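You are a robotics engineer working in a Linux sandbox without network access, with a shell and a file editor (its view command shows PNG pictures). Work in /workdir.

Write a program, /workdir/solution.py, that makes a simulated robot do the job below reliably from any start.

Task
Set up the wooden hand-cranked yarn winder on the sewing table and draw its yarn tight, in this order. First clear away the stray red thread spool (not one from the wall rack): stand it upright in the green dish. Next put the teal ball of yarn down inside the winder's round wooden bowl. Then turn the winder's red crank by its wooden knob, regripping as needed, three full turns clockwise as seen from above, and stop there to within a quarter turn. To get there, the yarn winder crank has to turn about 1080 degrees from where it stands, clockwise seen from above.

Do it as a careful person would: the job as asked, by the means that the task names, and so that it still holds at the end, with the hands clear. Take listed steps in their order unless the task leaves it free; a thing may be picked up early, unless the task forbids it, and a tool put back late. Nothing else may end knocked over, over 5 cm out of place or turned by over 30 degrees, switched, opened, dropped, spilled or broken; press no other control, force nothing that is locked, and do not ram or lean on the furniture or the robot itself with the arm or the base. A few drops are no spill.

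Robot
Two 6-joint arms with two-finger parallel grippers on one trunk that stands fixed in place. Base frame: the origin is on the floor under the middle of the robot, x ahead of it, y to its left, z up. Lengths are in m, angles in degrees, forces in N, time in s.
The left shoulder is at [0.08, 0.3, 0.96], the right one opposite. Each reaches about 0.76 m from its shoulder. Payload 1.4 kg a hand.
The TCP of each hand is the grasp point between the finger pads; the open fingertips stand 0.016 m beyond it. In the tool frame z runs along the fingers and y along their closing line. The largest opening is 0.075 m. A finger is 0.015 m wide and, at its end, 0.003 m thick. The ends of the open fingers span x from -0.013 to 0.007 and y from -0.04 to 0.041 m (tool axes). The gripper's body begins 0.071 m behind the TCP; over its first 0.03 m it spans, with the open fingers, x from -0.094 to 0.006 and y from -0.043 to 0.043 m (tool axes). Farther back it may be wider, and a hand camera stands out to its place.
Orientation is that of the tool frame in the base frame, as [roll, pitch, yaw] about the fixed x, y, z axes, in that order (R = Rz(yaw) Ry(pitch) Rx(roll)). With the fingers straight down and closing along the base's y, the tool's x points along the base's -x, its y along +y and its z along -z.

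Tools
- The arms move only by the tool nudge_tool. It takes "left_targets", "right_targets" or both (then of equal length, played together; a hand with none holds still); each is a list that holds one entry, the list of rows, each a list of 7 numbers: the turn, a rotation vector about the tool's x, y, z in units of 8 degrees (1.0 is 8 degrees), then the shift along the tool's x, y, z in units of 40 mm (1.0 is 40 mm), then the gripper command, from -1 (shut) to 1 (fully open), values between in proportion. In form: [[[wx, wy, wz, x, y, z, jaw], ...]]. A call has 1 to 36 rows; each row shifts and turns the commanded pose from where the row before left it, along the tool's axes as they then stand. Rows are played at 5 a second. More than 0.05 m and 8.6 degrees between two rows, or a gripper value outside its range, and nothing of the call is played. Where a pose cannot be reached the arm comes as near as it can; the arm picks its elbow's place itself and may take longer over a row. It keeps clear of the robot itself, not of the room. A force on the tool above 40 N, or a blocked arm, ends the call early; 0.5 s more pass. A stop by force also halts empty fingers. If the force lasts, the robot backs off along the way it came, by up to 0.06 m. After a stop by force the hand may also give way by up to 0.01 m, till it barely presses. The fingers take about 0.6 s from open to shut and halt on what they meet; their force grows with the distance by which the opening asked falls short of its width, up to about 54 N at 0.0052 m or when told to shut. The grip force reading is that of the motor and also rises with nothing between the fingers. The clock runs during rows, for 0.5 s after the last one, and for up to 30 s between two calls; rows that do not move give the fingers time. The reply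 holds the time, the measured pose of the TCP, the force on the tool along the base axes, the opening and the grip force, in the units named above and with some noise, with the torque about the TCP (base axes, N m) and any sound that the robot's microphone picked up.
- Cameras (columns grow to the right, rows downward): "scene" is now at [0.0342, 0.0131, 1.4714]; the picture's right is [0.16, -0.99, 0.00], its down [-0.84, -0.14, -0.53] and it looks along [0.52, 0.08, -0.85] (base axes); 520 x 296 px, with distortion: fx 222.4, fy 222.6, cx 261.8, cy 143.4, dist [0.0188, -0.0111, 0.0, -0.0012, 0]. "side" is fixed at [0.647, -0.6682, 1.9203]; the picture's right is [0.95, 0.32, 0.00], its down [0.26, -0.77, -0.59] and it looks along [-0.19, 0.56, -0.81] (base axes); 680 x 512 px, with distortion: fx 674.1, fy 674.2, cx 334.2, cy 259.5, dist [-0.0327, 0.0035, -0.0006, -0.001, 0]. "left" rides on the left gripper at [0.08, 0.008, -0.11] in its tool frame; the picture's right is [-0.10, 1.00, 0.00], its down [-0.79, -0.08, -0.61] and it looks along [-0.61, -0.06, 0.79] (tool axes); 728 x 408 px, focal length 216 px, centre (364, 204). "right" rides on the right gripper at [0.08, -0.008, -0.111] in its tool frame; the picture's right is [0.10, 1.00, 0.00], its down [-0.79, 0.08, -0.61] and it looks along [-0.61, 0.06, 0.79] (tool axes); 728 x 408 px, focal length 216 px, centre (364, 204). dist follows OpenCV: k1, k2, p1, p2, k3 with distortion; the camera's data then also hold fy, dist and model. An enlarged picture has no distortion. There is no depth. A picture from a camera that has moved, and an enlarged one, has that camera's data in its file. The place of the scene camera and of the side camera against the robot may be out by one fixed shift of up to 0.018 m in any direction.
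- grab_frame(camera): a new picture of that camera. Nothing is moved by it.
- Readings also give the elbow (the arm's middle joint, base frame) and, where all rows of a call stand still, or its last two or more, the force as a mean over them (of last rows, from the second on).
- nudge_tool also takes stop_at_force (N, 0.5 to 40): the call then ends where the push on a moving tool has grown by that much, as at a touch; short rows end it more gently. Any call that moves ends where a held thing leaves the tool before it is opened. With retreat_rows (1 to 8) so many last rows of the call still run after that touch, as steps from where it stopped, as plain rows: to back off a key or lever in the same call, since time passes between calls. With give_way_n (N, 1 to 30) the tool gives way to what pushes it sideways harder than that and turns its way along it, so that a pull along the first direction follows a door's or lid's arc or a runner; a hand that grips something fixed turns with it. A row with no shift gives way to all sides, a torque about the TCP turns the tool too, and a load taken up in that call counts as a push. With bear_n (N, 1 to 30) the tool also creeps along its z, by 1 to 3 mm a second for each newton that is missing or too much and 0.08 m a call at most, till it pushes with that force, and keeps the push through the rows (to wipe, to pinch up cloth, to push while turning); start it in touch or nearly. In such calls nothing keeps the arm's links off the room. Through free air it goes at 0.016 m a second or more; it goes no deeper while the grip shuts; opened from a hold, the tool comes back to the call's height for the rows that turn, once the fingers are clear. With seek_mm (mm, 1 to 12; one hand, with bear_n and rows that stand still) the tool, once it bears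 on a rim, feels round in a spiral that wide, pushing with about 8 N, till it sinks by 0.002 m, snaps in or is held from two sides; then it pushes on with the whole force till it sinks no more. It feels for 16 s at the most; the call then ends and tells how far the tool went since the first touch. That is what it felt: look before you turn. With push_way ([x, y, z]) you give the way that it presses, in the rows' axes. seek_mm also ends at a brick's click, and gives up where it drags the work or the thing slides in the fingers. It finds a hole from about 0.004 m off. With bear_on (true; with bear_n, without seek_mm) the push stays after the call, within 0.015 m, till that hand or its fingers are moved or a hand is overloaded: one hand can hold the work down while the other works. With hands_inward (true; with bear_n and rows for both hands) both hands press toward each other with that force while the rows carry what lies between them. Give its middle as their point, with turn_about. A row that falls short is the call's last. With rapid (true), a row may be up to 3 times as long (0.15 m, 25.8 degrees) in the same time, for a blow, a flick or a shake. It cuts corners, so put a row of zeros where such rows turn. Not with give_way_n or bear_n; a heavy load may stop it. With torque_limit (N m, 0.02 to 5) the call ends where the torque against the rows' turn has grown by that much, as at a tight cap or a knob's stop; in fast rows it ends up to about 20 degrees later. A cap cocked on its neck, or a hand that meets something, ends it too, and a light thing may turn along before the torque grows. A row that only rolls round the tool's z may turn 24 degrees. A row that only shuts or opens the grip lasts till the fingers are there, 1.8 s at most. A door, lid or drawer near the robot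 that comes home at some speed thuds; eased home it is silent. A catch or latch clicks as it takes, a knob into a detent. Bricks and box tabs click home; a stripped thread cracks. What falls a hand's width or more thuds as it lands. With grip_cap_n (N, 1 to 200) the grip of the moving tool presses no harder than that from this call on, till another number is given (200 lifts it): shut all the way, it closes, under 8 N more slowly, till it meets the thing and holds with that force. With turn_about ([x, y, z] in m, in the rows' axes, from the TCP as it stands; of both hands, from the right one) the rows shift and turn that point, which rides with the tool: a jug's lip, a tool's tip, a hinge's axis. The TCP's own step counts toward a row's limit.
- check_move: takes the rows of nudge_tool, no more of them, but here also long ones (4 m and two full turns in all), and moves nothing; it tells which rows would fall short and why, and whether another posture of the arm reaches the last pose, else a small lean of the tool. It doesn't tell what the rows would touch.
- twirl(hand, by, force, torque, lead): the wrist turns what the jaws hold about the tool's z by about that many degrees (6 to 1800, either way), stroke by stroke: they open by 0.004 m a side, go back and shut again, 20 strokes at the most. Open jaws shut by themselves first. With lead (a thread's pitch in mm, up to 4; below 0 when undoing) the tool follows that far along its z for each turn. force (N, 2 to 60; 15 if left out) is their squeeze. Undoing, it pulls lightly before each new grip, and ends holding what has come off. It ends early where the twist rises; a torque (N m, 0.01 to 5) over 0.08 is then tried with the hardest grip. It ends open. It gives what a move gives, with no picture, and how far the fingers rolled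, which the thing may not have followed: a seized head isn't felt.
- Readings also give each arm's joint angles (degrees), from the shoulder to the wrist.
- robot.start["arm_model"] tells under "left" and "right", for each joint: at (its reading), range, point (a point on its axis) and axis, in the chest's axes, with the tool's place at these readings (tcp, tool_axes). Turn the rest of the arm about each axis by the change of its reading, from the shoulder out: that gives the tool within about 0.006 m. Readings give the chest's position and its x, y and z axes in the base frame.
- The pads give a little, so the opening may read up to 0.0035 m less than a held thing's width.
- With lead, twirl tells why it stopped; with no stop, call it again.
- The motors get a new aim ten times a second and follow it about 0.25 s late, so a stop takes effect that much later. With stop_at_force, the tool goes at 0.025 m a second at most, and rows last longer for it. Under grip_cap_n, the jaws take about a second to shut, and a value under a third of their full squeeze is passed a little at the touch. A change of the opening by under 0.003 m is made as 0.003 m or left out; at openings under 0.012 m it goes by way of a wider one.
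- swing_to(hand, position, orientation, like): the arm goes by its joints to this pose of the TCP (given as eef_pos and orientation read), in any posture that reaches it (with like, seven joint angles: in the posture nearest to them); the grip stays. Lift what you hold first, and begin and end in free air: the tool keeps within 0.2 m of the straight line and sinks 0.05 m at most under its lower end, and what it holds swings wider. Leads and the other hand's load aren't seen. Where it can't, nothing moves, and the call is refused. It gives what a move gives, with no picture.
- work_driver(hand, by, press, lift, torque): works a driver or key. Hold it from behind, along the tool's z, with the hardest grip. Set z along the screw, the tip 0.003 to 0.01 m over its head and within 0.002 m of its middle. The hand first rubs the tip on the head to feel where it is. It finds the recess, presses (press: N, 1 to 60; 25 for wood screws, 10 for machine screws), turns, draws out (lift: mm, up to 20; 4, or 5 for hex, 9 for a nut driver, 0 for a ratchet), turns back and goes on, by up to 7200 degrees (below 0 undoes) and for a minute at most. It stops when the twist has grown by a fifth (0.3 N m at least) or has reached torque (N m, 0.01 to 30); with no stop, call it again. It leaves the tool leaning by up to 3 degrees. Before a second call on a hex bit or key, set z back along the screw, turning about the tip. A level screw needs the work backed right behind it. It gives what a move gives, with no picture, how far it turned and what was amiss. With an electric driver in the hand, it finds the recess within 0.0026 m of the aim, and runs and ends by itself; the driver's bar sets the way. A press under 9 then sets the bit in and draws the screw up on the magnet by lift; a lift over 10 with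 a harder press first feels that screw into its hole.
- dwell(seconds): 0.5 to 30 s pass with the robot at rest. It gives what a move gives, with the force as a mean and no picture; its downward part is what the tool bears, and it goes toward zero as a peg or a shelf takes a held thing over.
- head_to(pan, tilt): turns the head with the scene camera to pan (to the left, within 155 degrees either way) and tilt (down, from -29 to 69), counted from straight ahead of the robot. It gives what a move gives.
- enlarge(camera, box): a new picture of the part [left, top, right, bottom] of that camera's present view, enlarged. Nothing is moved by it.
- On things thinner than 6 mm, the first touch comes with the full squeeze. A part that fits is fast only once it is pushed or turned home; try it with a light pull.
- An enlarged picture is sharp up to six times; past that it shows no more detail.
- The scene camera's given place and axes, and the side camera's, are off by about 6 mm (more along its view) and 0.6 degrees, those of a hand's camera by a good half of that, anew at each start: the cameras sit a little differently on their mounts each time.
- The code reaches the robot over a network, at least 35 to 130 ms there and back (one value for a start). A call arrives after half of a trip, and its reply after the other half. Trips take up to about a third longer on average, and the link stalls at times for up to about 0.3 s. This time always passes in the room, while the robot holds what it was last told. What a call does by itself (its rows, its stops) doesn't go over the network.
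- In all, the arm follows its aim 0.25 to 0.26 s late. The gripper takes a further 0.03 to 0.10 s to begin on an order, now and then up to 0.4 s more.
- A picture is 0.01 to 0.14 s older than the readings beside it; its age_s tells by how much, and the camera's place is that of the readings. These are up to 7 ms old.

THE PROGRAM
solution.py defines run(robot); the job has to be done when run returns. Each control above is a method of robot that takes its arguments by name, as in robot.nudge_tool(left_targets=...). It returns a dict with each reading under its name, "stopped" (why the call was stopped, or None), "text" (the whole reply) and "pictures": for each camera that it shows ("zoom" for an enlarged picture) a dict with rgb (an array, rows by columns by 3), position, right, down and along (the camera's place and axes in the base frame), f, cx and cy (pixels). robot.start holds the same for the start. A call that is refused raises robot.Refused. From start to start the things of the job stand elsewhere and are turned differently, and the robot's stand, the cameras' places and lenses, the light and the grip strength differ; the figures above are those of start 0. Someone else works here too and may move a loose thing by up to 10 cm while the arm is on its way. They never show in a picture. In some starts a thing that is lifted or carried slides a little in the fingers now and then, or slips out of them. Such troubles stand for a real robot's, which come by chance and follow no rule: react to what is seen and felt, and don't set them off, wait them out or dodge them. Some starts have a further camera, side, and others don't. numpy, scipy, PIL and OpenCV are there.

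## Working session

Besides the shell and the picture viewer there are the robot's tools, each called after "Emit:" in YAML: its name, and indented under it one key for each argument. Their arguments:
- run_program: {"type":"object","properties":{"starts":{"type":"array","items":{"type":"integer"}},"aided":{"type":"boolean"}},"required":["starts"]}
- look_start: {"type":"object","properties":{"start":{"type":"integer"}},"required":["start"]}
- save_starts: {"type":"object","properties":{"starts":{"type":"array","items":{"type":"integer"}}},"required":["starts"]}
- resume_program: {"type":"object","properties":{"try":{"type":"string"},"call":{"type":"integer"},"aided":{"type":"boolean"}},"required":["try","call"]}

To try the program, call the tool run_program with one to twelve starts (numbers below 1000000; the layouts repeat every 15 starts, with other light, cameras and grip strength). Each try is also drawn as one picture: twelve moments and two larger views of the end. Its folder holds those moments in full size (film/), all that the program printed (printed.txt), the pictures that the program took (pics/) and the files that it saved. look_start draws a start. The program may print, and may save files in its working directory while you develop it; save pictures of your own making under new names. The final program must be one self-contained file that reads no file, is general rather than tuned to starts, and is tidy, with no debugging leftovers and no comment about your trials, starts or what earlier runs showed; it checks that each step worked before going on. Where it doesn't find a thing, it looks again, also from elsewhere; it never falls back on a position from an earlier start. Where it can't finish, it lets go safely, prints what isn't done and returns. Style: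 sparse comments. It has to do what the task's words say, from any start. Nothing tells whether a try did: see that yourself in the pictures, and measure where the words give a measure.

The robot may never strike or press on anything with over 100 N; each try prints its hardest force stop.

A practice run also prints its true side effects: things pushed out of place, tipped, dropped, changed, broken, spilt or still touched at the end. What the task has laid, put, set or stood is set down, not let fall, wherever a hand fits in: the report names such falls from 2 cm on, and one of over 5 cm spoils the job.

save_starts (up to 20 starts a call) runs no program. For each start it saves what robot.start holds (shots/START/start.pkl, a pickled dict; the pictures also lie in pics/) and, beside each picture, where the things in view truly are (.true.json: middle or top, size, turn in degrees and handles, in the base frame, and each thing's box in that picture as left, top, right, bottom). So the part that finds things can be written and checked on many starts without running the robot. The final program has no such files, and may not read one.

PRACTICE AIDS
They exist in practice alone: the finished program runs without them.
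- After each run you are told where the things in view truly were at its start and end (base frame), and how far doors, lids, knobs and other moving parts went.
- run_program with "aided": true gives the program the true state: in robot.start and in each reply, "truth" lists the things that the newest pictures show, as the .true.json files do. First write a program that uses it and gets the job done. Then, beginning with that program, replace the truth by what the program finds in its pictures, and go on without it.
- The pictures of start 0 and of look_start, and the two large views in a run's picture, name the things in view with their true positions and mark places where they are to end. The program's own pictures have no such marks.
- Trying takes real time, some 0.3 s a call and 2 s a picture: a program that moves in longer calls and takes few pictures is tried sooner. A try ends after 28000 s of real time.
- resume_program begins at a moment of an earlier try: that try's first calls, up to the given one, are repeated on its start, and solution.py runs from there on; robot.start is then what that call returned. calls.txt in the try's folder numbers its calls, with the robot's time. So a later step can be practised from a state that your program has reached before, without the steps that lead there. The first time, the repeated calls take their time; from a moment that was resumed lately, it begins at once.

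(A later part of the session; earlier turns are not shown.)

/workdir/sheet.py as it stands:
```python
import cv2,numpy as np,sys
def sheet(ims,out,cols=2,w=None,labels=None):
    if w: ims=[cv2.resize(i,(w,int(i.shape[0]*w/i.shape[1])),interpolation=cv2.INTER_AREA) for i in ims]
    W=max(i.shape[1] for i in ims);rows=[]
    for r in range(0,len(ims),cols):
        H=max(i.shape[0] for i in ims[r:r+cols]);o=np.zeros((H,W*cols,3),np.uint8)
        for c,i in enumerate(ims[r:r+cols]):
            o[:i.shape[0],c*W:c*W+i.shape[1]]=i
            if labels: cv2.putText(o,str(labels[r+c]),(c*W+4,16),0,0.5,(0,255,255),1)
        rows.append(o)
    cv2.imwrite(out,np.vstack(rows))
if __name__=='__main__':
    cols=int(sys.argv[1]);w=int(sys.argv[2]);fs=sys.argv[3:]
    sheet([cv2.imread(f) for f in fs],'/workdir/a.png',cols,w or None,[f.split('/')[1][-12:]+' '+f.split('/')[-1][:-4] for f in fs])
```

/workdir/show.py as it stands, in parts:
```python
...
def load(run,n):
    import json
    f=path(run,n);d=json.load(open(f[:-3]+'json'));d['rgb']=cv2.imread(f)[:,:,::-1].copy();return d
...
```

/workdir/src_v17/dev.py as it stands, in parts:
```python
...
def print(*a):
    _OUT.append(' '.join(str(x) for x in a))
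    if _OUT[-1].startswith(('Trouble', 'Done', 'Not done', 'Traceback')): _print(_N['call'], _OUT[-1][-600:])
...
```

Emit:
run_program:
  starts: [113,114,115,116,117,118,119,120]

```text
start 113: the program ran to its end; ended at 266 s after 177 calls; force stops 0; side effects: none; picture: runs/020_start113/film.png
truly, at the start (base frame, m): thread spool middle [0.63, -0.01, 0.839], turned 90.0 degrees; button dish middle [0.351, 0.209, 0.795], turned 82.0 degrees; leftover yarn middle [0.353, 0.051, 0.809], turned 42.0 degrees; yarn bowl top [0.63, 0.105, 0.798], turned -90.0 degrees; yarn winder crank middle [0.625, -0.105, 0.82], turned to 90.0 degrees (shut 0.0, open 360.0); label maker print key middle [0.558, 0.316, 0.822], slid to -0.0 (shut 0.0, open 0.002); label maker word key middle [0.558, 0.35, 0.822], slid to -0.0 (shut 0.0, open 0.002); label maker power key middle [0.558, 0.384, 0.822], slid to -0.0 (shut 0.0, open 0.002); label maker middle [0.61, 0.35, 0.8], turned -90.0 degrees; tape cover middle [0.653, 0.35, 0.822], turned to -0.0 degrees (shut 0.0, open 100.0); winder spindle middle [0.612, 0.525, 0.823], turned to 0.0 degrees (shut 0.0, open 360.0); bobbin winder start key middle [0.575, 0.584, 0.822], slid to -0.0 (shut 0.0, open 0.002); bobbin winder middle [0.6, 0.57, 0.806], turned -90.0 degrees; notions drawer middle [0.442, 0.03, 0.633], slid to 0.0 (shut 0.0, open 0.368); yarn winder platter middle [0.63, -0.015, 0.813], turned to 270.0 degrees (shut 0.0, open 360.0); thread spool middle [0.737, 0.492, 0.803], turned -64.0 degrees
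truly, at the end (base frame, m): thread spool middle [0.353, 0.213, 0.807], turned 106.0 degrees; button dish middle [0.351, 0.209, 0.795], turned 82.0 degrees; leftover yarn middle [0.63, 0.103, 0.827], turned 62.0 degrees; yarn bowl top [0.63, 0.105, 0.798], turned -90.0 degrees; yarn winder crank middle [0.625, -0.105, 0.82], turned to 1172.1 degrees (shut 0.0, open 360.0); label maker power key middle [0.558, 0.384, 0.822], slid to -0.0 (shut 0.0, open 0.002); label maker word key middle [0.558, 0.35, 0.822], slid to -0.0 (shut 0.0, open 0.002); bobbin winder start key middle [0.575, 0.584, 0.822], slid to -0.0 (shut 0.0, open 0.002); label maker print key middle [0.558, 0.316, 0.822], slid to -0.0 (shut 0.0, open 0.002); winder spindle middle [0.612, 0.525, 0.823], turned to 0.0 degrees (shut 0.0, open 360.0); bobbin winder middle [0.6, 0.57, 0.806], turned -90.0 degrees; empty bobbin middle [0.54, 0.68, 0.786], turned 90.0 degrees; label maker middle [0.61, 0.35, 0.8], turned -90.0 degrees; empty bobbin middle [0.546, 0.715, 0.786], turned 90.0 degrees; tape cover middle [0.653, 0.35, 0.822], turned to -0.0 degrees (shut 0.0, open 100.0); empty bobbin middle [0.552, 0.75, 0.786], turned 90.0 degrees
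truly, parts that move: yarn winder crank turns from 0 (shut) to 360 (open) degrees: 90 at the start, 90 to 1172.1 on the way, 1172.1 at the end; label maker print key slides from 0 (shut) to 2 (open) mm: -0 at the start, -0 to -0 on the way, -0 at the end; label maker word key slides from 0 (shut) to 2 (open) mm: -0 at the start, -0 to -0 on the way, -0 at the end; label maker power key slides from 0 (shut) to 2 (open) mm: -0 at the start, -0 to -0 on the way, -0 at the end; tape cover turns from 0 (shut) to 100 (open) degrees: -0 at the start, -0 to -0 on the way, -0 at the end; winder spindle turns from 0 (shut) to 360 (open) degrees: 0 at the start, 0 to 0 on the way, 0 at the end; bobbin winder start key slides from 0 (shut) to 2 (open) mm: -0 at the start, -0 to -0 on the way, -0 at the end; notions drawer slides from 0 (shut) to 368 (open) mm: 0 at the start, 0 to 0 on the way, 0 at the end
Done.

start 114: the program ran to its end; ended at 293 s after 197 calls; force stops 0; side effects: none; picture: runs/020_start114/film.png
truly, at the start (base frame, m): thread spool middle [0.63, 0.04, 0.839], turned 90.0 degrees; button dish middle [0.292, 0.246, 0.795], turned 160.0 degrees; leftover yarn middle [0.472, 0.039, 0.809], turned 116.0 degrees; yarn bowl top [0.63, 0.155, 0.798], turned -90.0 degrees; yarn winder crank middle [0.625, -0.055, 0.82], turned to 90.0 degrees (shut 0.0, open 360.0); label maker print key middle [0.558, 0.366, 0.822], slid to -0.0 (shut 0.0, open 0.002); label maker word key middle [0.558, 0.4, 0.822], slid to -0.0 (shut 0.0, open 0.002); label maker power key middle [0.558, 0.434, 0.822], slid to -0.0 (shut 0.0, open 0.002); label maker middle [0.61, 0.4, 0.8], turned -90.0 degrees; tape cover middle [0.653, 0.4, 0.822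], turned to -0.0 degrees (shut 0.0, open 100.0); notions drawer middle [0.442, 0.08, 0.633], slid to 0.0 (shut 0.0, open 0.368); winder spindle middle [0.612, 0.575, 0.823], turned to 0.0 degrees (shut 0.0, open 360.0); yarn winder platter middle [0.63, 0.035, 0.813], turned to 270.0 degrees (shut 0.0, open 360.0); bobbin winder start key middle [0.575, 0.634, 0.822], slid to -0.0 (shut 0.0, open 0.002); bobbin winder middle [0.6, 0.62, 0.806], turned -90.0 degrees; thread spool middle [0.737, 0.542, 0.803], turned -64.0 degrees
truly, at the end (base frame, m): thread spool middle [0.293, 0.25, 0.807], turned 126.0 degrees; button dish middle [0.292, 0.246, 0.795], turned 160.0 degrees; leftover yarn middle [0.635, 0.154, 0.827], turned 115.0 degrees; yarn bowl top [0.63, 0.155, 0.798], turned -90.0 degrees; yarn winder crank middle [0.625, -0.055, 0.82], turned to 1173.3 degrees (shut 0.0, open 360.0); label maker power key middle [0.558, 0.434, 0.822], slid to -0.0 (shut 0.0, open 0.002); label maker word key middle [0.558, 0.4, 0.822], slid to -0.0 (shut 0.0, open 0.002); label maker print key middle [0.558, 0.366, 0.822], slid to -0.0 (shut 0.0, open 0.002); bobbin winder start key middle [0.575, 0.634, 0.822], slid to -0.0 (shut 0.0, open 0.002); winder spindle middle [0.612, 0.575, 0.823], turned to 0.0 degrees (shut 0.0, open 360.0); label maker middle [0.61, 0.4, 0.8], turned -90.0 degrees; bobbin winder middle [0.6, 0.62, 0.806], turned -90.0 degrees; tape cover middle [0.653, 0.4, 0.822], turned to -0.0 degrees (shut 0.0, open 100.0); empty bobbin middle [0.54, 0.73, 0.786], turned 90.0 degrees; empty bobbin middle [0.546, 0.765, 0.786], turned 90.0 degrees; empty bobbin middle [0.552, 0.8, 0.786], turned 90.0 degrees
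truly, parts that move: yarn winder crank turns from 0 (shut) to 360 (open) degrees: 90 at the start, 90 to 1173.3 on the way, 1173.3 at the end; label maker print key slides from 0 (shut) to 2 (open) mm: -0 at the start, -0 to -0 on the way, -0 at the end; label maker word key slides from 0 (shut) to 2 (open) mm: -0 at the start, -0 to -0 on the way, -0 at the end; label maker power key slides from 0 (shut) to 2 (open) mm: -0 at the start, -0 to -0 on the way, -0 at the end; tape cover turns from 0 (shut) to 100 (open) degrees: -0 at the start, -0 to -0 on the way, -0 at the end; notions drawer slides from 0 (shut) to 368 (open) mm: 0 at the start, 0 to 0 on the way, 0 at the end; winder spindle turns from 0 (shut) to 360 (open) degrees: 0 at the start, 0 to 0 on the way, 0 at the end; yarn winder platter turns from 0 (shut) to 360 (open) degrees: 270 at the start, 270 to 3519.9 on the way, 3519.9 at the end
Trouble: the ball is not where it was
Done.

start 115: the program ran to its end; ended at 284 s after 184 calls; force stops 0; side effects: none; picture: runs/020_start115/film.png
truly, at the start (base frame, m): thread spool middle [0.63, -0.01, 0.839], turned 90.0 degrees; button dish middle [0.375, 0.198, 0.795], turned -58.0 degrees; leftover yarn middle [0.39, -0.066, 0.809], turned -171.0 degrees; yarn bowl top [0.63, 0.105, 0.798], turned -90.0 degrees; yarn winder crank middle [0.625, -0.105, 0.82], turned to 90.0 degrees (shut 0.0, open 360.0); label maker print key middle [0.558, 0.316, 0.822], slid to -0.0 (shut 0.0, open 0.002); label maker word key middle [0.558, 0.35, 0.822], slid to -0.0 (shut 0.0, open 0.002); label maker power key middle [0.558, 0.384, 0.822], slid to -0.0 (shut 0.0, open 0.002); label maker middle [0.61, 0.35, 0.8], turned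 -90.0 degrees; tape cover middle [0.653, 0.35, 0.822], turned to -0.0 degrees (shut 0.0, open 100.0); winder spindle middle [0.612, 0.525, 0.823], turned to 0.0 degrees (shut 0.0, open 360.0); bobbin winder start key middle [0.575, 0.584, 0.822], slid to -0.0 (shut 0.0, open 0.002); bobbin winder middle [0.6, 0.57, 0.806], turned -90.0 degrees; notions drawer middle [0.442, 0.03, 0.633], slid to 0.0 (shut 0.0, open 0.368); yarn winder platter middle [0.63, -0.015, 0.813], turned to 270.0 degrees (shut 0.0, open 360.0); thread spool middle [0.737, 0.492, 0.803], turned -64.0 degrees
truly, at the end (base frame, m): thread spool middle [0.375, 0.197, 0.807], turned 122.0 degrees; button dish middle [0.375, 0.198, 0.795], turned -58.0 degrees; leftover yarn middle [0.63, 0.105, 0.827], turned -142.0 degrees; yarn bowl top [0.63, 0.105, 0.798], turned -90.0 degrees; yarn winder crank middle [0.625, -0.105, 0.82], turned to 1169.2 degrees (shut 0.0, open 360.0); label maker power key middle [0.558, 0.384, 0.822], slid to -0.0 (shut 0.0, open 0.002); label maker word key middle [0.558, 0.35, 0.822], slid to -0.0 (shut 0.0, open 0.002); bobbin winder start key middle [0.575, 0.584, 0.822], slid to -0.0 (shut 0.0, open 0.002); label maker print key middle [0.558, 0.316, 0.822], slid to -0.0 (shut 0.0, open 0.002); winder spindle middle [0.612, 0.525, 0.823], turned to 0.0 degrees (shut 0.0, open 360.0); bobbin winder middle [0.6, 0.57, 0.806], turned -90.0 degrees; empty bobbin middle [0.54, 0.68, 0.786], turned 90.0 degrees; label maker middle [0.61, 0.35, 0.8], turned -90.0 degrees; empty bobbin middle [0.546, 0.715, 0.786], turned 90.0 degrees; tape cover middle [0.653, 0.35, 0.822], turned to -0.0 degrees (shut 0.0, open 100.0); empty bobbin middle [0.552, 0.75, 0.786], turned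 90.0 degrees
truly, parts that move: yarn winder crank turns from 0 (shut) to 360 (open) degrees: 90 at the start, 90 to 1169.2 on the way, 1169.2 at the end; label maker print key slides from 0 (shut) to 2 (open) mm: -0 at the start, -0 to -0 on the way, -0 at the end; label maker word key slides from 0 (shut) to 2 (open) mm: -0 at the start, -0 to -0 on the way, -0 at the end; label maker power key slides from 0 (shut) to 2 (open) mm: -0 at the start, -0 to -0 on the way, -0 at the end; tape cover turns from 0 (shut) to 100 (open) degrees: -0 at the start, -0 to -0 on the way, -0 at the end; winder spindle turns from 0 (shut) to 360 (open) degrees: 0 at the start, 0 to 0 on the way, 0 at the end; bobbin winder start key slides from 0 (shut) to 2 (open) mm: -0 at the start, -0 to -0 on the way, -0 at the end; notions drawer slides from 0 (shut) to 368 (open) mm: 0 at the start, 0 to 0 on the way, 0 at the end
Done.

start 116: the program ran to its end; ended at 270 s after 186 calls; force stops 0; side effects: none; picture: runs/020_start116/film.png
truly, at the start (base frame, m): thread spool middle [0.63, 0.04, 0.839], turned 90.0 degrees; button dish middle [0.34, 0.256, 0.795], turned -37.0 degrees; leftover yarn middle [0.343, 0.028, 0.809], turned -127.0 degrees; yarn bowl top [0.63, 0.155, 0.798], turned -90.0 degrees; yarn winder crank middle [0.625, -0.055, 0.82], turned to 90.0 degrees (shut 0.0, open 360.0); label maker print key middle [0.558, 0.366, 0.822], slid to -0.0 (shut 0.0, open 0.002); label maker word key middle [0.558, 0.4, 0.822], slid to -0.0 (shut 0.0, open 0.002); label maker power key middle [0.558, 0.434, 0.822], slid to -0.0 (shut 0.0, open 0.002); label maker middle [0.61, 0.4, 0.8], turned -90.0 degrees; tape cover middle [0.653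, 0.4, 0.822], turned to -0.0 degrees (shut 0.0, open 100.0); notions drawer middle [0.442, 0.08, 0.633], slid to 0.0 (shut 0.0, open 0.368); winder spindle middle [0.612, 0.575, 0.823], turned to 0.0 degrees (shut 0.0, open 360.0); yarn winder platter middle [0.63, 0.035, 0.813], turned to 270.0 degrees (shut 0.0, open 360.0); bobbin winder start key middle [0.575, 0.634, 0.822], slid to -0.0 (shut 0.0, open 0.002); bobbin winder middle [0.6, 0.62, 0.806], turned -90.0 degrees; thread spool middle [0.737, 0.542, 0.803], turned -64.0 degrees
truly, at the end (base frame, m): thread spool middle [0.339, 0.255, 0.807], turned 122.0 degrees; button dish middle [0.34, 0.256, 0.795], turned -37.0 degrees; leftover yarn middle [0.628, 0.159, 0.827], turned -95.0 degrees; yarn bowl top [0.63, 0.155, 0.798], turned -90.0 degrees; yarn winder crank middle [0.625, -0.056, 0.82], turned to 1163.5 degrees (shut 0.0, open 360.0); label maker power key middle [0.558, 0.434, 0.822], slid to -0.0 (shut 0.0, open 0.002); label maker word key middle [0.558, 0.4, 0.822], slid to -0.0 (shut 0.0, open 0.002); label maker print key middle [0.558, 0.366, 0.822], slid to -0.0 (shut 0.0, open 0.002); bobbin winder start key middle [0.575, 0.634, 0.822], slid to -0.0 (shut 0.0, open 0.002); winder spindle middle [0.612, 0.575, 0.823], turned to 0.0 degrees (shut 0.0, open 360.0); label maker middle [0.61, 0.4, 0.8], turned -90.0 degrees; bobbin winder middle [0.6, 0.62, 0.806], turned -90.0 degrees; tape cover middle [0.653, 0.4, 0.822], turned to -0.0 degrees (shut 0.0, open 100.0); empty bobbin middle [0.54, 0.73, 0.786], turned 90.0 degrees; empty bobbin middle [0.546, 0.765, 0.786], turned 90.0 degrees; empty bobbin middle [0.552, 0.8, 0.786], turned 90.0 degrees
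truly, parts that move: yarn winder crank turns from 0 (shut) to 360 (open) degrees: 90 at the start, 90 to 1163.5 on the way, 1163.5 at the end; label maker print key slides from 0 (shut) to 2 (open) mm: -0 at the start, -0 to -0 on the way, -0 at the end; label maker word key slides from 0 (shut) to 2 (open) mm: -0 at the start, -0 to -0 on the way, -0 at the end; label maker power key slides from 0 (shut) to 2 (open) mm: -0 at the start, -0 to -0 on the way, -0 at the end; tape cover turns from 0 (shut) to 100 (open) degrees: -0 at the start, -0 to -0 on the way, -0 at the end; notions drawer slides from 0 (shut) to 368 (open) mm: 0 at the start, 0 to 0 on the way, 0 at the end; winder spindle turns from 0 (shut) to 360 (open) degrees: 0 at the start, 0 to 0 on the way, 0 at the end; yarn winder platter turns from 0 (shut) to 360 (open) degrees: 270 at the start, 270 to 3490.6 on the way, 3490.6 at the end
Done.

start 117: the program ran to its end; ended at 321 s after 227 calls; force stops 0; side effects: none; picture: runs/020_start117/film.png
truly, at the start (base frame, m): thread spool middle [0.68, 0.04, 0.839], turned 90.0 degrees; button dish middle [0.388, 0.137, 0.795], turned -95.0 degrees; leftover yarn middle [0.433, 0.016, 0.809], turned 173.0 degrees; yarn bowl top [0.68, 0.155, 0.798], turned -90.0 degrees; yarn winder crank middle [0.675, -0.055, 0.82], turned to 90.0 degrees (shut 0.0, open 360.0); label maker print key middle [0.608, 0.366, 0.822], slid to -0.0 (shut 0.0, open 0.002); label maker word key middle [0.608, 0.4, 0.822], slid to -0.0 (shut 0.0, open 0.002); label maker power key middle [0.608, 0.434, 0.822], slid to -0.0 (shut 0.0, open 0.002); label maker middle [0.66, 0.4, 0.8], turned -90.0 degrees; tape cover middle [0.703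, 0.4, 0.822], turned to -0.0 degrees (shut 0.0, open 100.0); notions drawer middle [0.492, 0.08, 0.633], slid to 0.0 (shut 0.0, open 0.368); winder spindle middle [0.662, 0.575, 0.823], turned to 0.0 degrees (shut 0.0, open 360.0); yarn winder platter middle [0.68, 0.035, 0.813], turned to 270.0 degrees (shut 0.0, open 360.0); bobbin winder start key middle [0.625, 0.634, 0.822], slid to -0.0 (shut 0.0, open 0.002); bobbin winder middle [0.65, 0.62, 0.806], turned -90.0 degrees
truly, at the end (base frame, m): thread spool middle [0.381, 0.139, 0.807], turned 88.0 degrees; button dish middle [0.388, 0.137, 0.795], turned -95.0 degrees; leftover yarn middle [0.686, 0.154, 0.827], turned -179.0 degrees; yarn bowl top [0.68, 0.155, 0.798], turned -90.0 degrees; yarn winder crank middle [0.675, -0.055, 0.82], turned to 1167.7 degrees (shut 0.0, open 360.0); label maker power key middle [0.608, 0.434, 0.822], slid to -0.0 (shut 0.0, open 0.002); label maker word key middle [0.608, 0.4, 0.822], slid to -0.0 (shut 0.0, open 0.002); label maker print key middle [0.608, 0.366, 0.822], slid to -0.0 (shut 0.0, open 0.002); bobbin winder start key middle [0.625, 0.634, 0.822], slid to -0.0 (shut 0.0, open 0.002); winder spindle middle [0.662, 0.575, 0.823], turned to 0.0 degrees (shut 0.0, open 360.0); label maker middle [0.66, 0.4, 0.8], turned -90.0 degrees; bobbin winder middle [0.65, 0.62, 0.806], turned -90.0 degrees; empty bobbin middle [0.59, 0.73, 0.786], turned 90.0 degrees; tape cover middle [0.703, 0.4, 0.822], turned to -0.0 degrees (shut 0.0, open 100.0); empty bobbin middle [0.596, 0.765, 0.786], turned 90.0 degrees
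truly, parts that move: yarn winder crank turns from 0 (shut) to 360 (open) degrees: 90 at the start, 90 to 1167.7 on the way, 1167.7 at the end; label maker print key slides from 0 (shut) to 2 (open) mm: -0 at the start, -0 to -0 on the way, -0 at the end; label maker word key slides from 0 (shut) to 2 (open) mm: -0 at the start, -0 to -0 on the way, -0 at the end; label maker power key slides from 0 (shut) to 2 (open) mm: -0 at the start, -0 to -0 on the way, -0 at the end; tape cover turns from 0 (shut) to 100 (open) degrees: -0 at the start, -0 to -0 on the way, -0 at the end; notions drawer slides from 0 (shut) to 368 (open) mm: 0 at the start, 0 to 0 on the way, 0 at the end; winder spindle turns from 0 (shut) to 360 (open) degrees: 0 at the start, 0 to 0 on the way, 0 at the end; yarn winder platter turns from 0 (shut) to 360 (open) degrees: 270 at the start, 270 to 3503 on the way, 3503 at the end
Done.

start 118: the program ran to its end; ended at 304 s after 195 calls; force stops 0; side effects: none; picture: runs/020_start118/film.png
truly, at the start (base frame, m): thread spool middle [0.63, -0.01, 0.839], turned 90.0 degrees; button dish middle [0.328, 0.263, 0.795], turned -90.0 degrees; leftover yarn middle [0.417, -0.048, 0.809], turned 19.0 degrees; yarn bowl top [0.63, 0.105, 0.798], turned -90.0 degrees; yarn winder crank middle [0.625, -0.105, 0.82], turned to 90.0 degrees (shut 0.0, open 360.0); label maker print key middle [0.558, 0.316, 0.822], slid to -0.0 (shut 0.0, open 0.002); label maker word key middle [0.558, 0.35, 0.822], slid to -0.0 (shut 0.0, open 0.002); label maker middle [0.61, 0.35, 0.8], turned -90.0 degrees; tape cover middle [0.653, 0.35, 0.822], turned to -0.0 degrees (shut 0.0, open 100.0); winder spindle middle [0.612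, 0.525, 0.823], turned to 0.0 degrees (shut 0.0, open 360.0); bobbin winder start key middle [0.575, 0.584, 0.822], slid to -0.0 (shut 0.0, open 0.002); bobbin winder middle [0.6, 0.57, 0.806], turned -90.0 degrees; notions drawer middle [0.442, 0.03, 0.633], slid to 0.0 (shut 0.0, open 0.368); yarn winder platter middle [0.63, -0.015, 0.813], turned to 270.0 degrees (shut 0.0, open 360.0); thread spool middle [0.737, 0.492, 0.803], turned -64.0 degrees; empty bobbin middle [0.54, 0.68, 0.786], turned 90.0 degrees
truly, at the end (base frame, m): thread spool middle [0.33, 0.269, 0.807], turned 136.0 degrees; button dish middle [0.328, 0.263, 0.795], turned -90.0 degrees; leftover yarn middle [0.638, 0.102, 0.827], turned 47.0 degrees; yarn bowl top [0.63, 0.105, 0.798], turned -90.0 degrees; yarn winder crank middle [0.625, -0.105, 0.82], turned to 1169.8 degrees (shut 0.0, open 360.0); label maker power key middle [0.558, 0.384, 0.822], slid to -0.0 (shut 0.0, open 0.002); label maker word key middle [0.558, 0.35, 0.822], slid to -0.0 (shut 0.0, open 0.002); bobbin winder start key middle [0.575, 0.584, 0.822], slid to -0.0 (shut 0.0, open 0.002); label maker print key middle [0.558, 0.316, 0.822], slid to -0.0 (shut 0.0, open 0.002); winder spindle middle [0.612, 0.525, 0.823], turned to 0.0 degrees (shut 0.0, open 360.0); bobbin winder middle [0.6, 0.57, 0.806], turned -90.0 degrees; empty bobbin middle [0.54, 0.68, 0.786], turned 90.0 degrees; label maker middle [0.61, 0.35, 0.8], turned -90.0 degrees; empty bobbin middle [0.546, 0.715, 0.786], turned 90.0 degrees; tape cover middle [0.653, 0.35, 0.822], turned to -0.0 degrees (shut 0.0, open 100.0); empty bobbin middle [0.552, 0.75, 0.786], turned 90.0 degrees
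truly, parts that move: yarn winder crank turns from 0 (shut) to 360 (open) degrees: 90 at the start, 90 to 1169.8 on the way, 1169.8 at the end; label maker print key slides from 0 (shut) to 2 (open) mm: -0 at the start, -0 to -0 on the way, -0 at the end; label maker word key slides from 0 (shut) to 2 (open) mm: -0 at the start, -0 to -0 on the way, -0 at the end; tape cover turns from 0 (shut) to 100 (open) degrees: -0 at the start, -0 to -0 on the way, -0 at the end; winder spindle turns from 0 (shut) to 360 (open) degrees: 0 at the start, 0 to 0 on the way, 0 at the end; bobbin winder start key slides from 0 (shut) to 2 (open) mm: -0 at the start, -0 to -0 on the way, -0 at the end; notions drawer slides from 0 (shut) to 368 (open) mm: 0 at the start, 0 to 0 on the way, 0 at the end; yarn winder platter turns from 0 (shut) to 360 (open) degrees: 270 at the start, 270 to 3509.4 on the way, 3509.3 at the end
Trouble: the ball is not where it was
Done.

start 119: the program ran to its end; ended at 294 s after 205 calls; force stops 0; side effects: none; picture: runs/020_start119/film.png
truly, at the start (base frame, m): thread spool middle [0.68, -0.06, 0.839], turned 90.0 degrees; button dish middle [0.335, 0.152, 0.795], turned -122.0 degrees; leftover yarn middle [0.473, 0.109, 0.809], turned -88.0 degrees; yarn bowl top [0.68, 0.055, 0.798], turned -90.0 degrees; yarn winder crank middle [0.675, -0.155, 0.82], turned to 90.0 degrees (shut 0.0, open 360.0); label maker word key middle [0.608, 0.3, 0.822], slid to -0.0 (shut 0.0, open 0.002); label maker power key middle [0.608, 0.334, 0.822], slid to -0.0 (shut 0.0, open 0.002); label maker print key middle [0.608, 0.266, 0.822], slid to -0.0 (shut 0.0, open 0.002); label maker middle [0.66, 0.3, 0.8], turned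 -90.0 degrees; tape cover middle [0.703, 0.3, 0.822], turned to -0.0 degrees (shut 0.0, open 100.0); winder spindle middle [0.662, 0.475, 0.823], turned to 0.0 degrees (shut 0.0, open 360.0); bobbin winder start key middle [0.625, 0.534, 0.822], slid to -0.0 (shut 0.0, open 0.002); bobbin winder middle [0.65, 0.52, 0.806], turned -90.0 degrees; yarn winder platter middle [0.68, -0.065, 0.813], turned to 270.0 degrees (shut 0.0, open 360.0); notions drawer middle [0.492, -0.02, 0.633], slid to 0.0 (shut 0.0, open 0.368); empty bobbin middle [0.59, 0.63, 0.786], turned 90.0 degrees
truly, at the end (base frame, m): thread spool middle [0.339, 0.155, 0.807], turned 132.0 degrees; button dish middle [0.335, 0.152, 0.795], turned -122.0 degrees; leftover yarn middle [0.687, 0.051, 0.827], turned -75.0 degrees; yarn bowl top [0.68, 0.055, 0.798], turned -90.0 degrees; yarn winder crank middle [0.675, -0.154, 0.82], turned to 1178.5 degrees (shut 0.0, open 360.0); bobbin winder start key middle [0.625, 0.534, 0.822], slid to -0.0 (shut 0.0, open 0.002); label maker power key middle [0.608, 0.334, 0.822], slid to -0.0 (shut 0.0, open 0.002); empty bobbin middle [0.59, 0.63, 0.786], turned 90.0 degrees; label maker word key middle [0.608, 0.3, 0.822], slid to -0.0 (shut 0.0, open 0.002); winder spindle middle [0.662, 0.475, 0.823], turned to 0.0 degrees (shut 0.0, open 360.0); bobbin winder middle [0.65, 0.52, 0.806], turned -90.0 degrees; empty bobbin middle [0.596, 0.665, 0.786], turned 90.0 degrees; label maker print key middle [0.608, 0.266, 0.822], slid to -0.0 (shut 0.0, open 0.002); empty bobbin middle [0.602, 0.7, 0.786], turned 90.0 degrees; label maker middle [0.66, 0.3, 0.8], turned -90.0 degrees; sewing machine stitch dial middle [0.687, 0.7, 0.98], turned to 0.0 degrees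 (shut 0.0, open 160.0)
truly, parts that move: yarn winder crank turns from 0 (shut) to 360 (open) degrees: 90 at the start, 90 to 1178.5 on the way, 1178.5 at the end; label maker word key slides from 0 (shut) to 2 (open) mm: -0 at the start, -0 to -0 on the way, -0 at the end; label maker power key slides from 0 (shut) to 2 (open) mm: -0 at the start, -0 to -0 on the way, -0 at the end; label maker print key slides from 0 (shut) to 2 (open) mm: -0 at the start, -0 to -0 on the way, -0 at the end; tape cover turns from 0 (shut) to 100 (open) degrees: -0 at the start, -0 to -0 on the way, -0 at the end; winder spindle turns from 0 (shut) to 360 (open) degrees: 0 at the start, 0 to 0 on the way, 0 at the end; bobbin winder start key slides from 0 (shut) to 2 (open) mm: -0 at the start, -0 to -0 on the way, -0 at the end; yarn winder platter turns from 0 (shut) to 360 (open) degrees: 270 at the start, 270 to 3535.5 on the way, 3535.5 at the end
Trouble: the ball is not where it was
Done.

start 120: the program ran to its end; ended at 267 s after 190 calls; force stops 0; side effects: none; picture: runs/020_start120/film.png
truly, at the start (base frame, m): thread spool middle [0.63, -0.06, 0.839], turned 90.0 degrees; button dish middle [0.301, 0.146, 0.795], turned -160.0 degrees; leftover yarn middle [0.452, -0.058, 0.809], turned 160.0 degrees; yarn bowl top [0.63, 0.055, 0.798], turned -90.0 degrees; yarn winder crank middle [0.625, -0.155, 0.82], turned to 90.0 degrees (shut 0.0, open 360.0); label maker word key middle [0.558, 0.3, 0.822], slid to -0.0 (shut 0.0, open 0.002); label maker power key middle [0.558, 0.334, 0.822], slid to -0.0 (shut 0.0, open 0.002); label maker print key middle [0.558, 0.266, 0.822], slid to -0.0 (shut 0.0, open 0.002); label maker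 middle [0.61, 0.3, 0.8], turned -90.0 degrees; tape cover middle [0.653, 0.3, 0.822], turned to -0.0 degrees (shut 0.0, open 100.0); winder spindle middle [0.612, 0.475, 0.823], turned to 0.0 degrees (shut 0.0, open 360.0); bobbin winder start key middle [0.575, 0.534, 0.822], slid to -0.0 (shut 0.0, open 0.002); bobbin winder middle [0.6, 0.52, 0.806], turned -90.0 degrees; yarn winder platter middle [0.63, -0.065, 0.813], turned to 270.0 degrees (shut 0.0, open 360.0); empty bobbin middle [0.54, 0.63, 0.786], turned 90.0 degrees; thread spool middle [0.737, 0.442, 0.803], turned -64.0 degrees
truly, at the end (base frame, m): thread spool middle [0.304, 0.148, 0.807], turned 113.0 degrees; button dish middle [0.301, 0.146, 0.795], turned -161.0 degrees; leftover yarn middle [0.631, 0.054, 0.827], turned -179.0 degrees; yarn bowl top [0.63, 0.055, 0.798], turned -90.0 degrees; yarn winder crank middle [0.625, -0.155, 0.82], turned to 1169.7 degrees (shut 0.0, open 360.0); bobbin winder start key middle [0.575, 0.534, 0.822], slid to -0.0 (shut 0.0, open 0.002); label maker power key middle [0.558, 0.334, 0.822], slid to -0.0 (shut 0.0, open 0.002); empty bobbin middle [0.54, 0.63, 0.786], turned 90.0 degrees; winder spindle middle [0.612, 0.475, 0.823], turned to 0.0 degrees (shut 0.0, open 360.0); bobbin winder middle [0.6, 0.52, 0.806], turned -90.0 degrees; label maker word key middle [0.558, 0.3, 0.822], slid to -0.0 (shut 0.0, open 0.002); empty bobbin middle [0.546, 0.665, 0.786], turned 90.0 degrees; label maker print key middle [0.558, 0.266, 0.822], slid to -0.0 (shut 0.0, open 0.002); empty bobbin middle [0.552, 0.7, 0.786], turned 90.0 degrees; label maker middle [0.61, 0.3, 0.8], turned -90.0 degrees; sewing machine stitch dial middle [0.637, 0.7, 0.98], turned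 to 0.0 degrees (shut 0.0, open 160.0)
truly, parts that move: yarn winder crank turns from 0 (shut) to 360 (open) degrees: 90 at the start, 89.6 to 1169.7 on the way, 1169.7 at the end; label maker word key slides from 0 (shut) to 2 (open) mm: -0 at the start, -0 to -0 on the way, -0 at the end; label maker power key slides from 0 (shut) to 2 (open) mm: -0 at the start, -0 to -0 on the way, -0 at the end; label maker print key slides from 0 (shut) to 2 (open) mm: -0 at the start, -0 to -0 on the way, -0 at the end; tape cover turns from 0 (shut) to 100 (open) degrees: -0 at the start, -0 to -0 on the way, -0 at the end; winder spindle turns from 0 (shut) to 360 (open) degrees: 0 at the start, 0 to 0 on the way, 0 at the end; bobbin winder start key slides from 0 (shut) to 2 (open) mm: -0 at the start, -0 to -0 on the way, -0 at the end; yarn winder platter turns from 0 (shut) to 360 (open) degrees: 270 at the start, 268.7 to 3509.1 on the way, 3509.1 at the end
Done.
```

```bash
cd /workdir && cmp solution.py runs/020_start120/solution.py && echo same-build && python3 - <<'E'
import glob,json,cv2
from sheet import sheet
ims=[];labs=[]
for s in (114,118,119):
    fs=sorted((f for f in glob.glob(f'runs/020_start{s}/pics/*.png') if '/000_' not in f),key=lambda f:int(f.split('/')[-1].split('_')[0]))
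    over=[]
    for k,f in enumerate(fs):
        d=json.load(open(f[:-3]+'json'))
        if d['position'][2]>1.3 and d['f']<700 and 'zoom' in f: over.append(k)
    print(s,over)
    for k in over[1:3]: ims.append(cv2.imread(fs[k]));labs.append(f'{s}:{k}')
    ims.insert(len(ims)-1,cv2.imread(fs[over[2]-1]));labs.insert(len(labs)-1,f'{s}:hand')
sheet(ims,'a.png',3,480,labs)
E
```

```text
same-build
114 [1, 19, 26, 42, 64]
118 [1, 18, 26, 42, 63]
119 [1, 19, 27, 43, 66]
```

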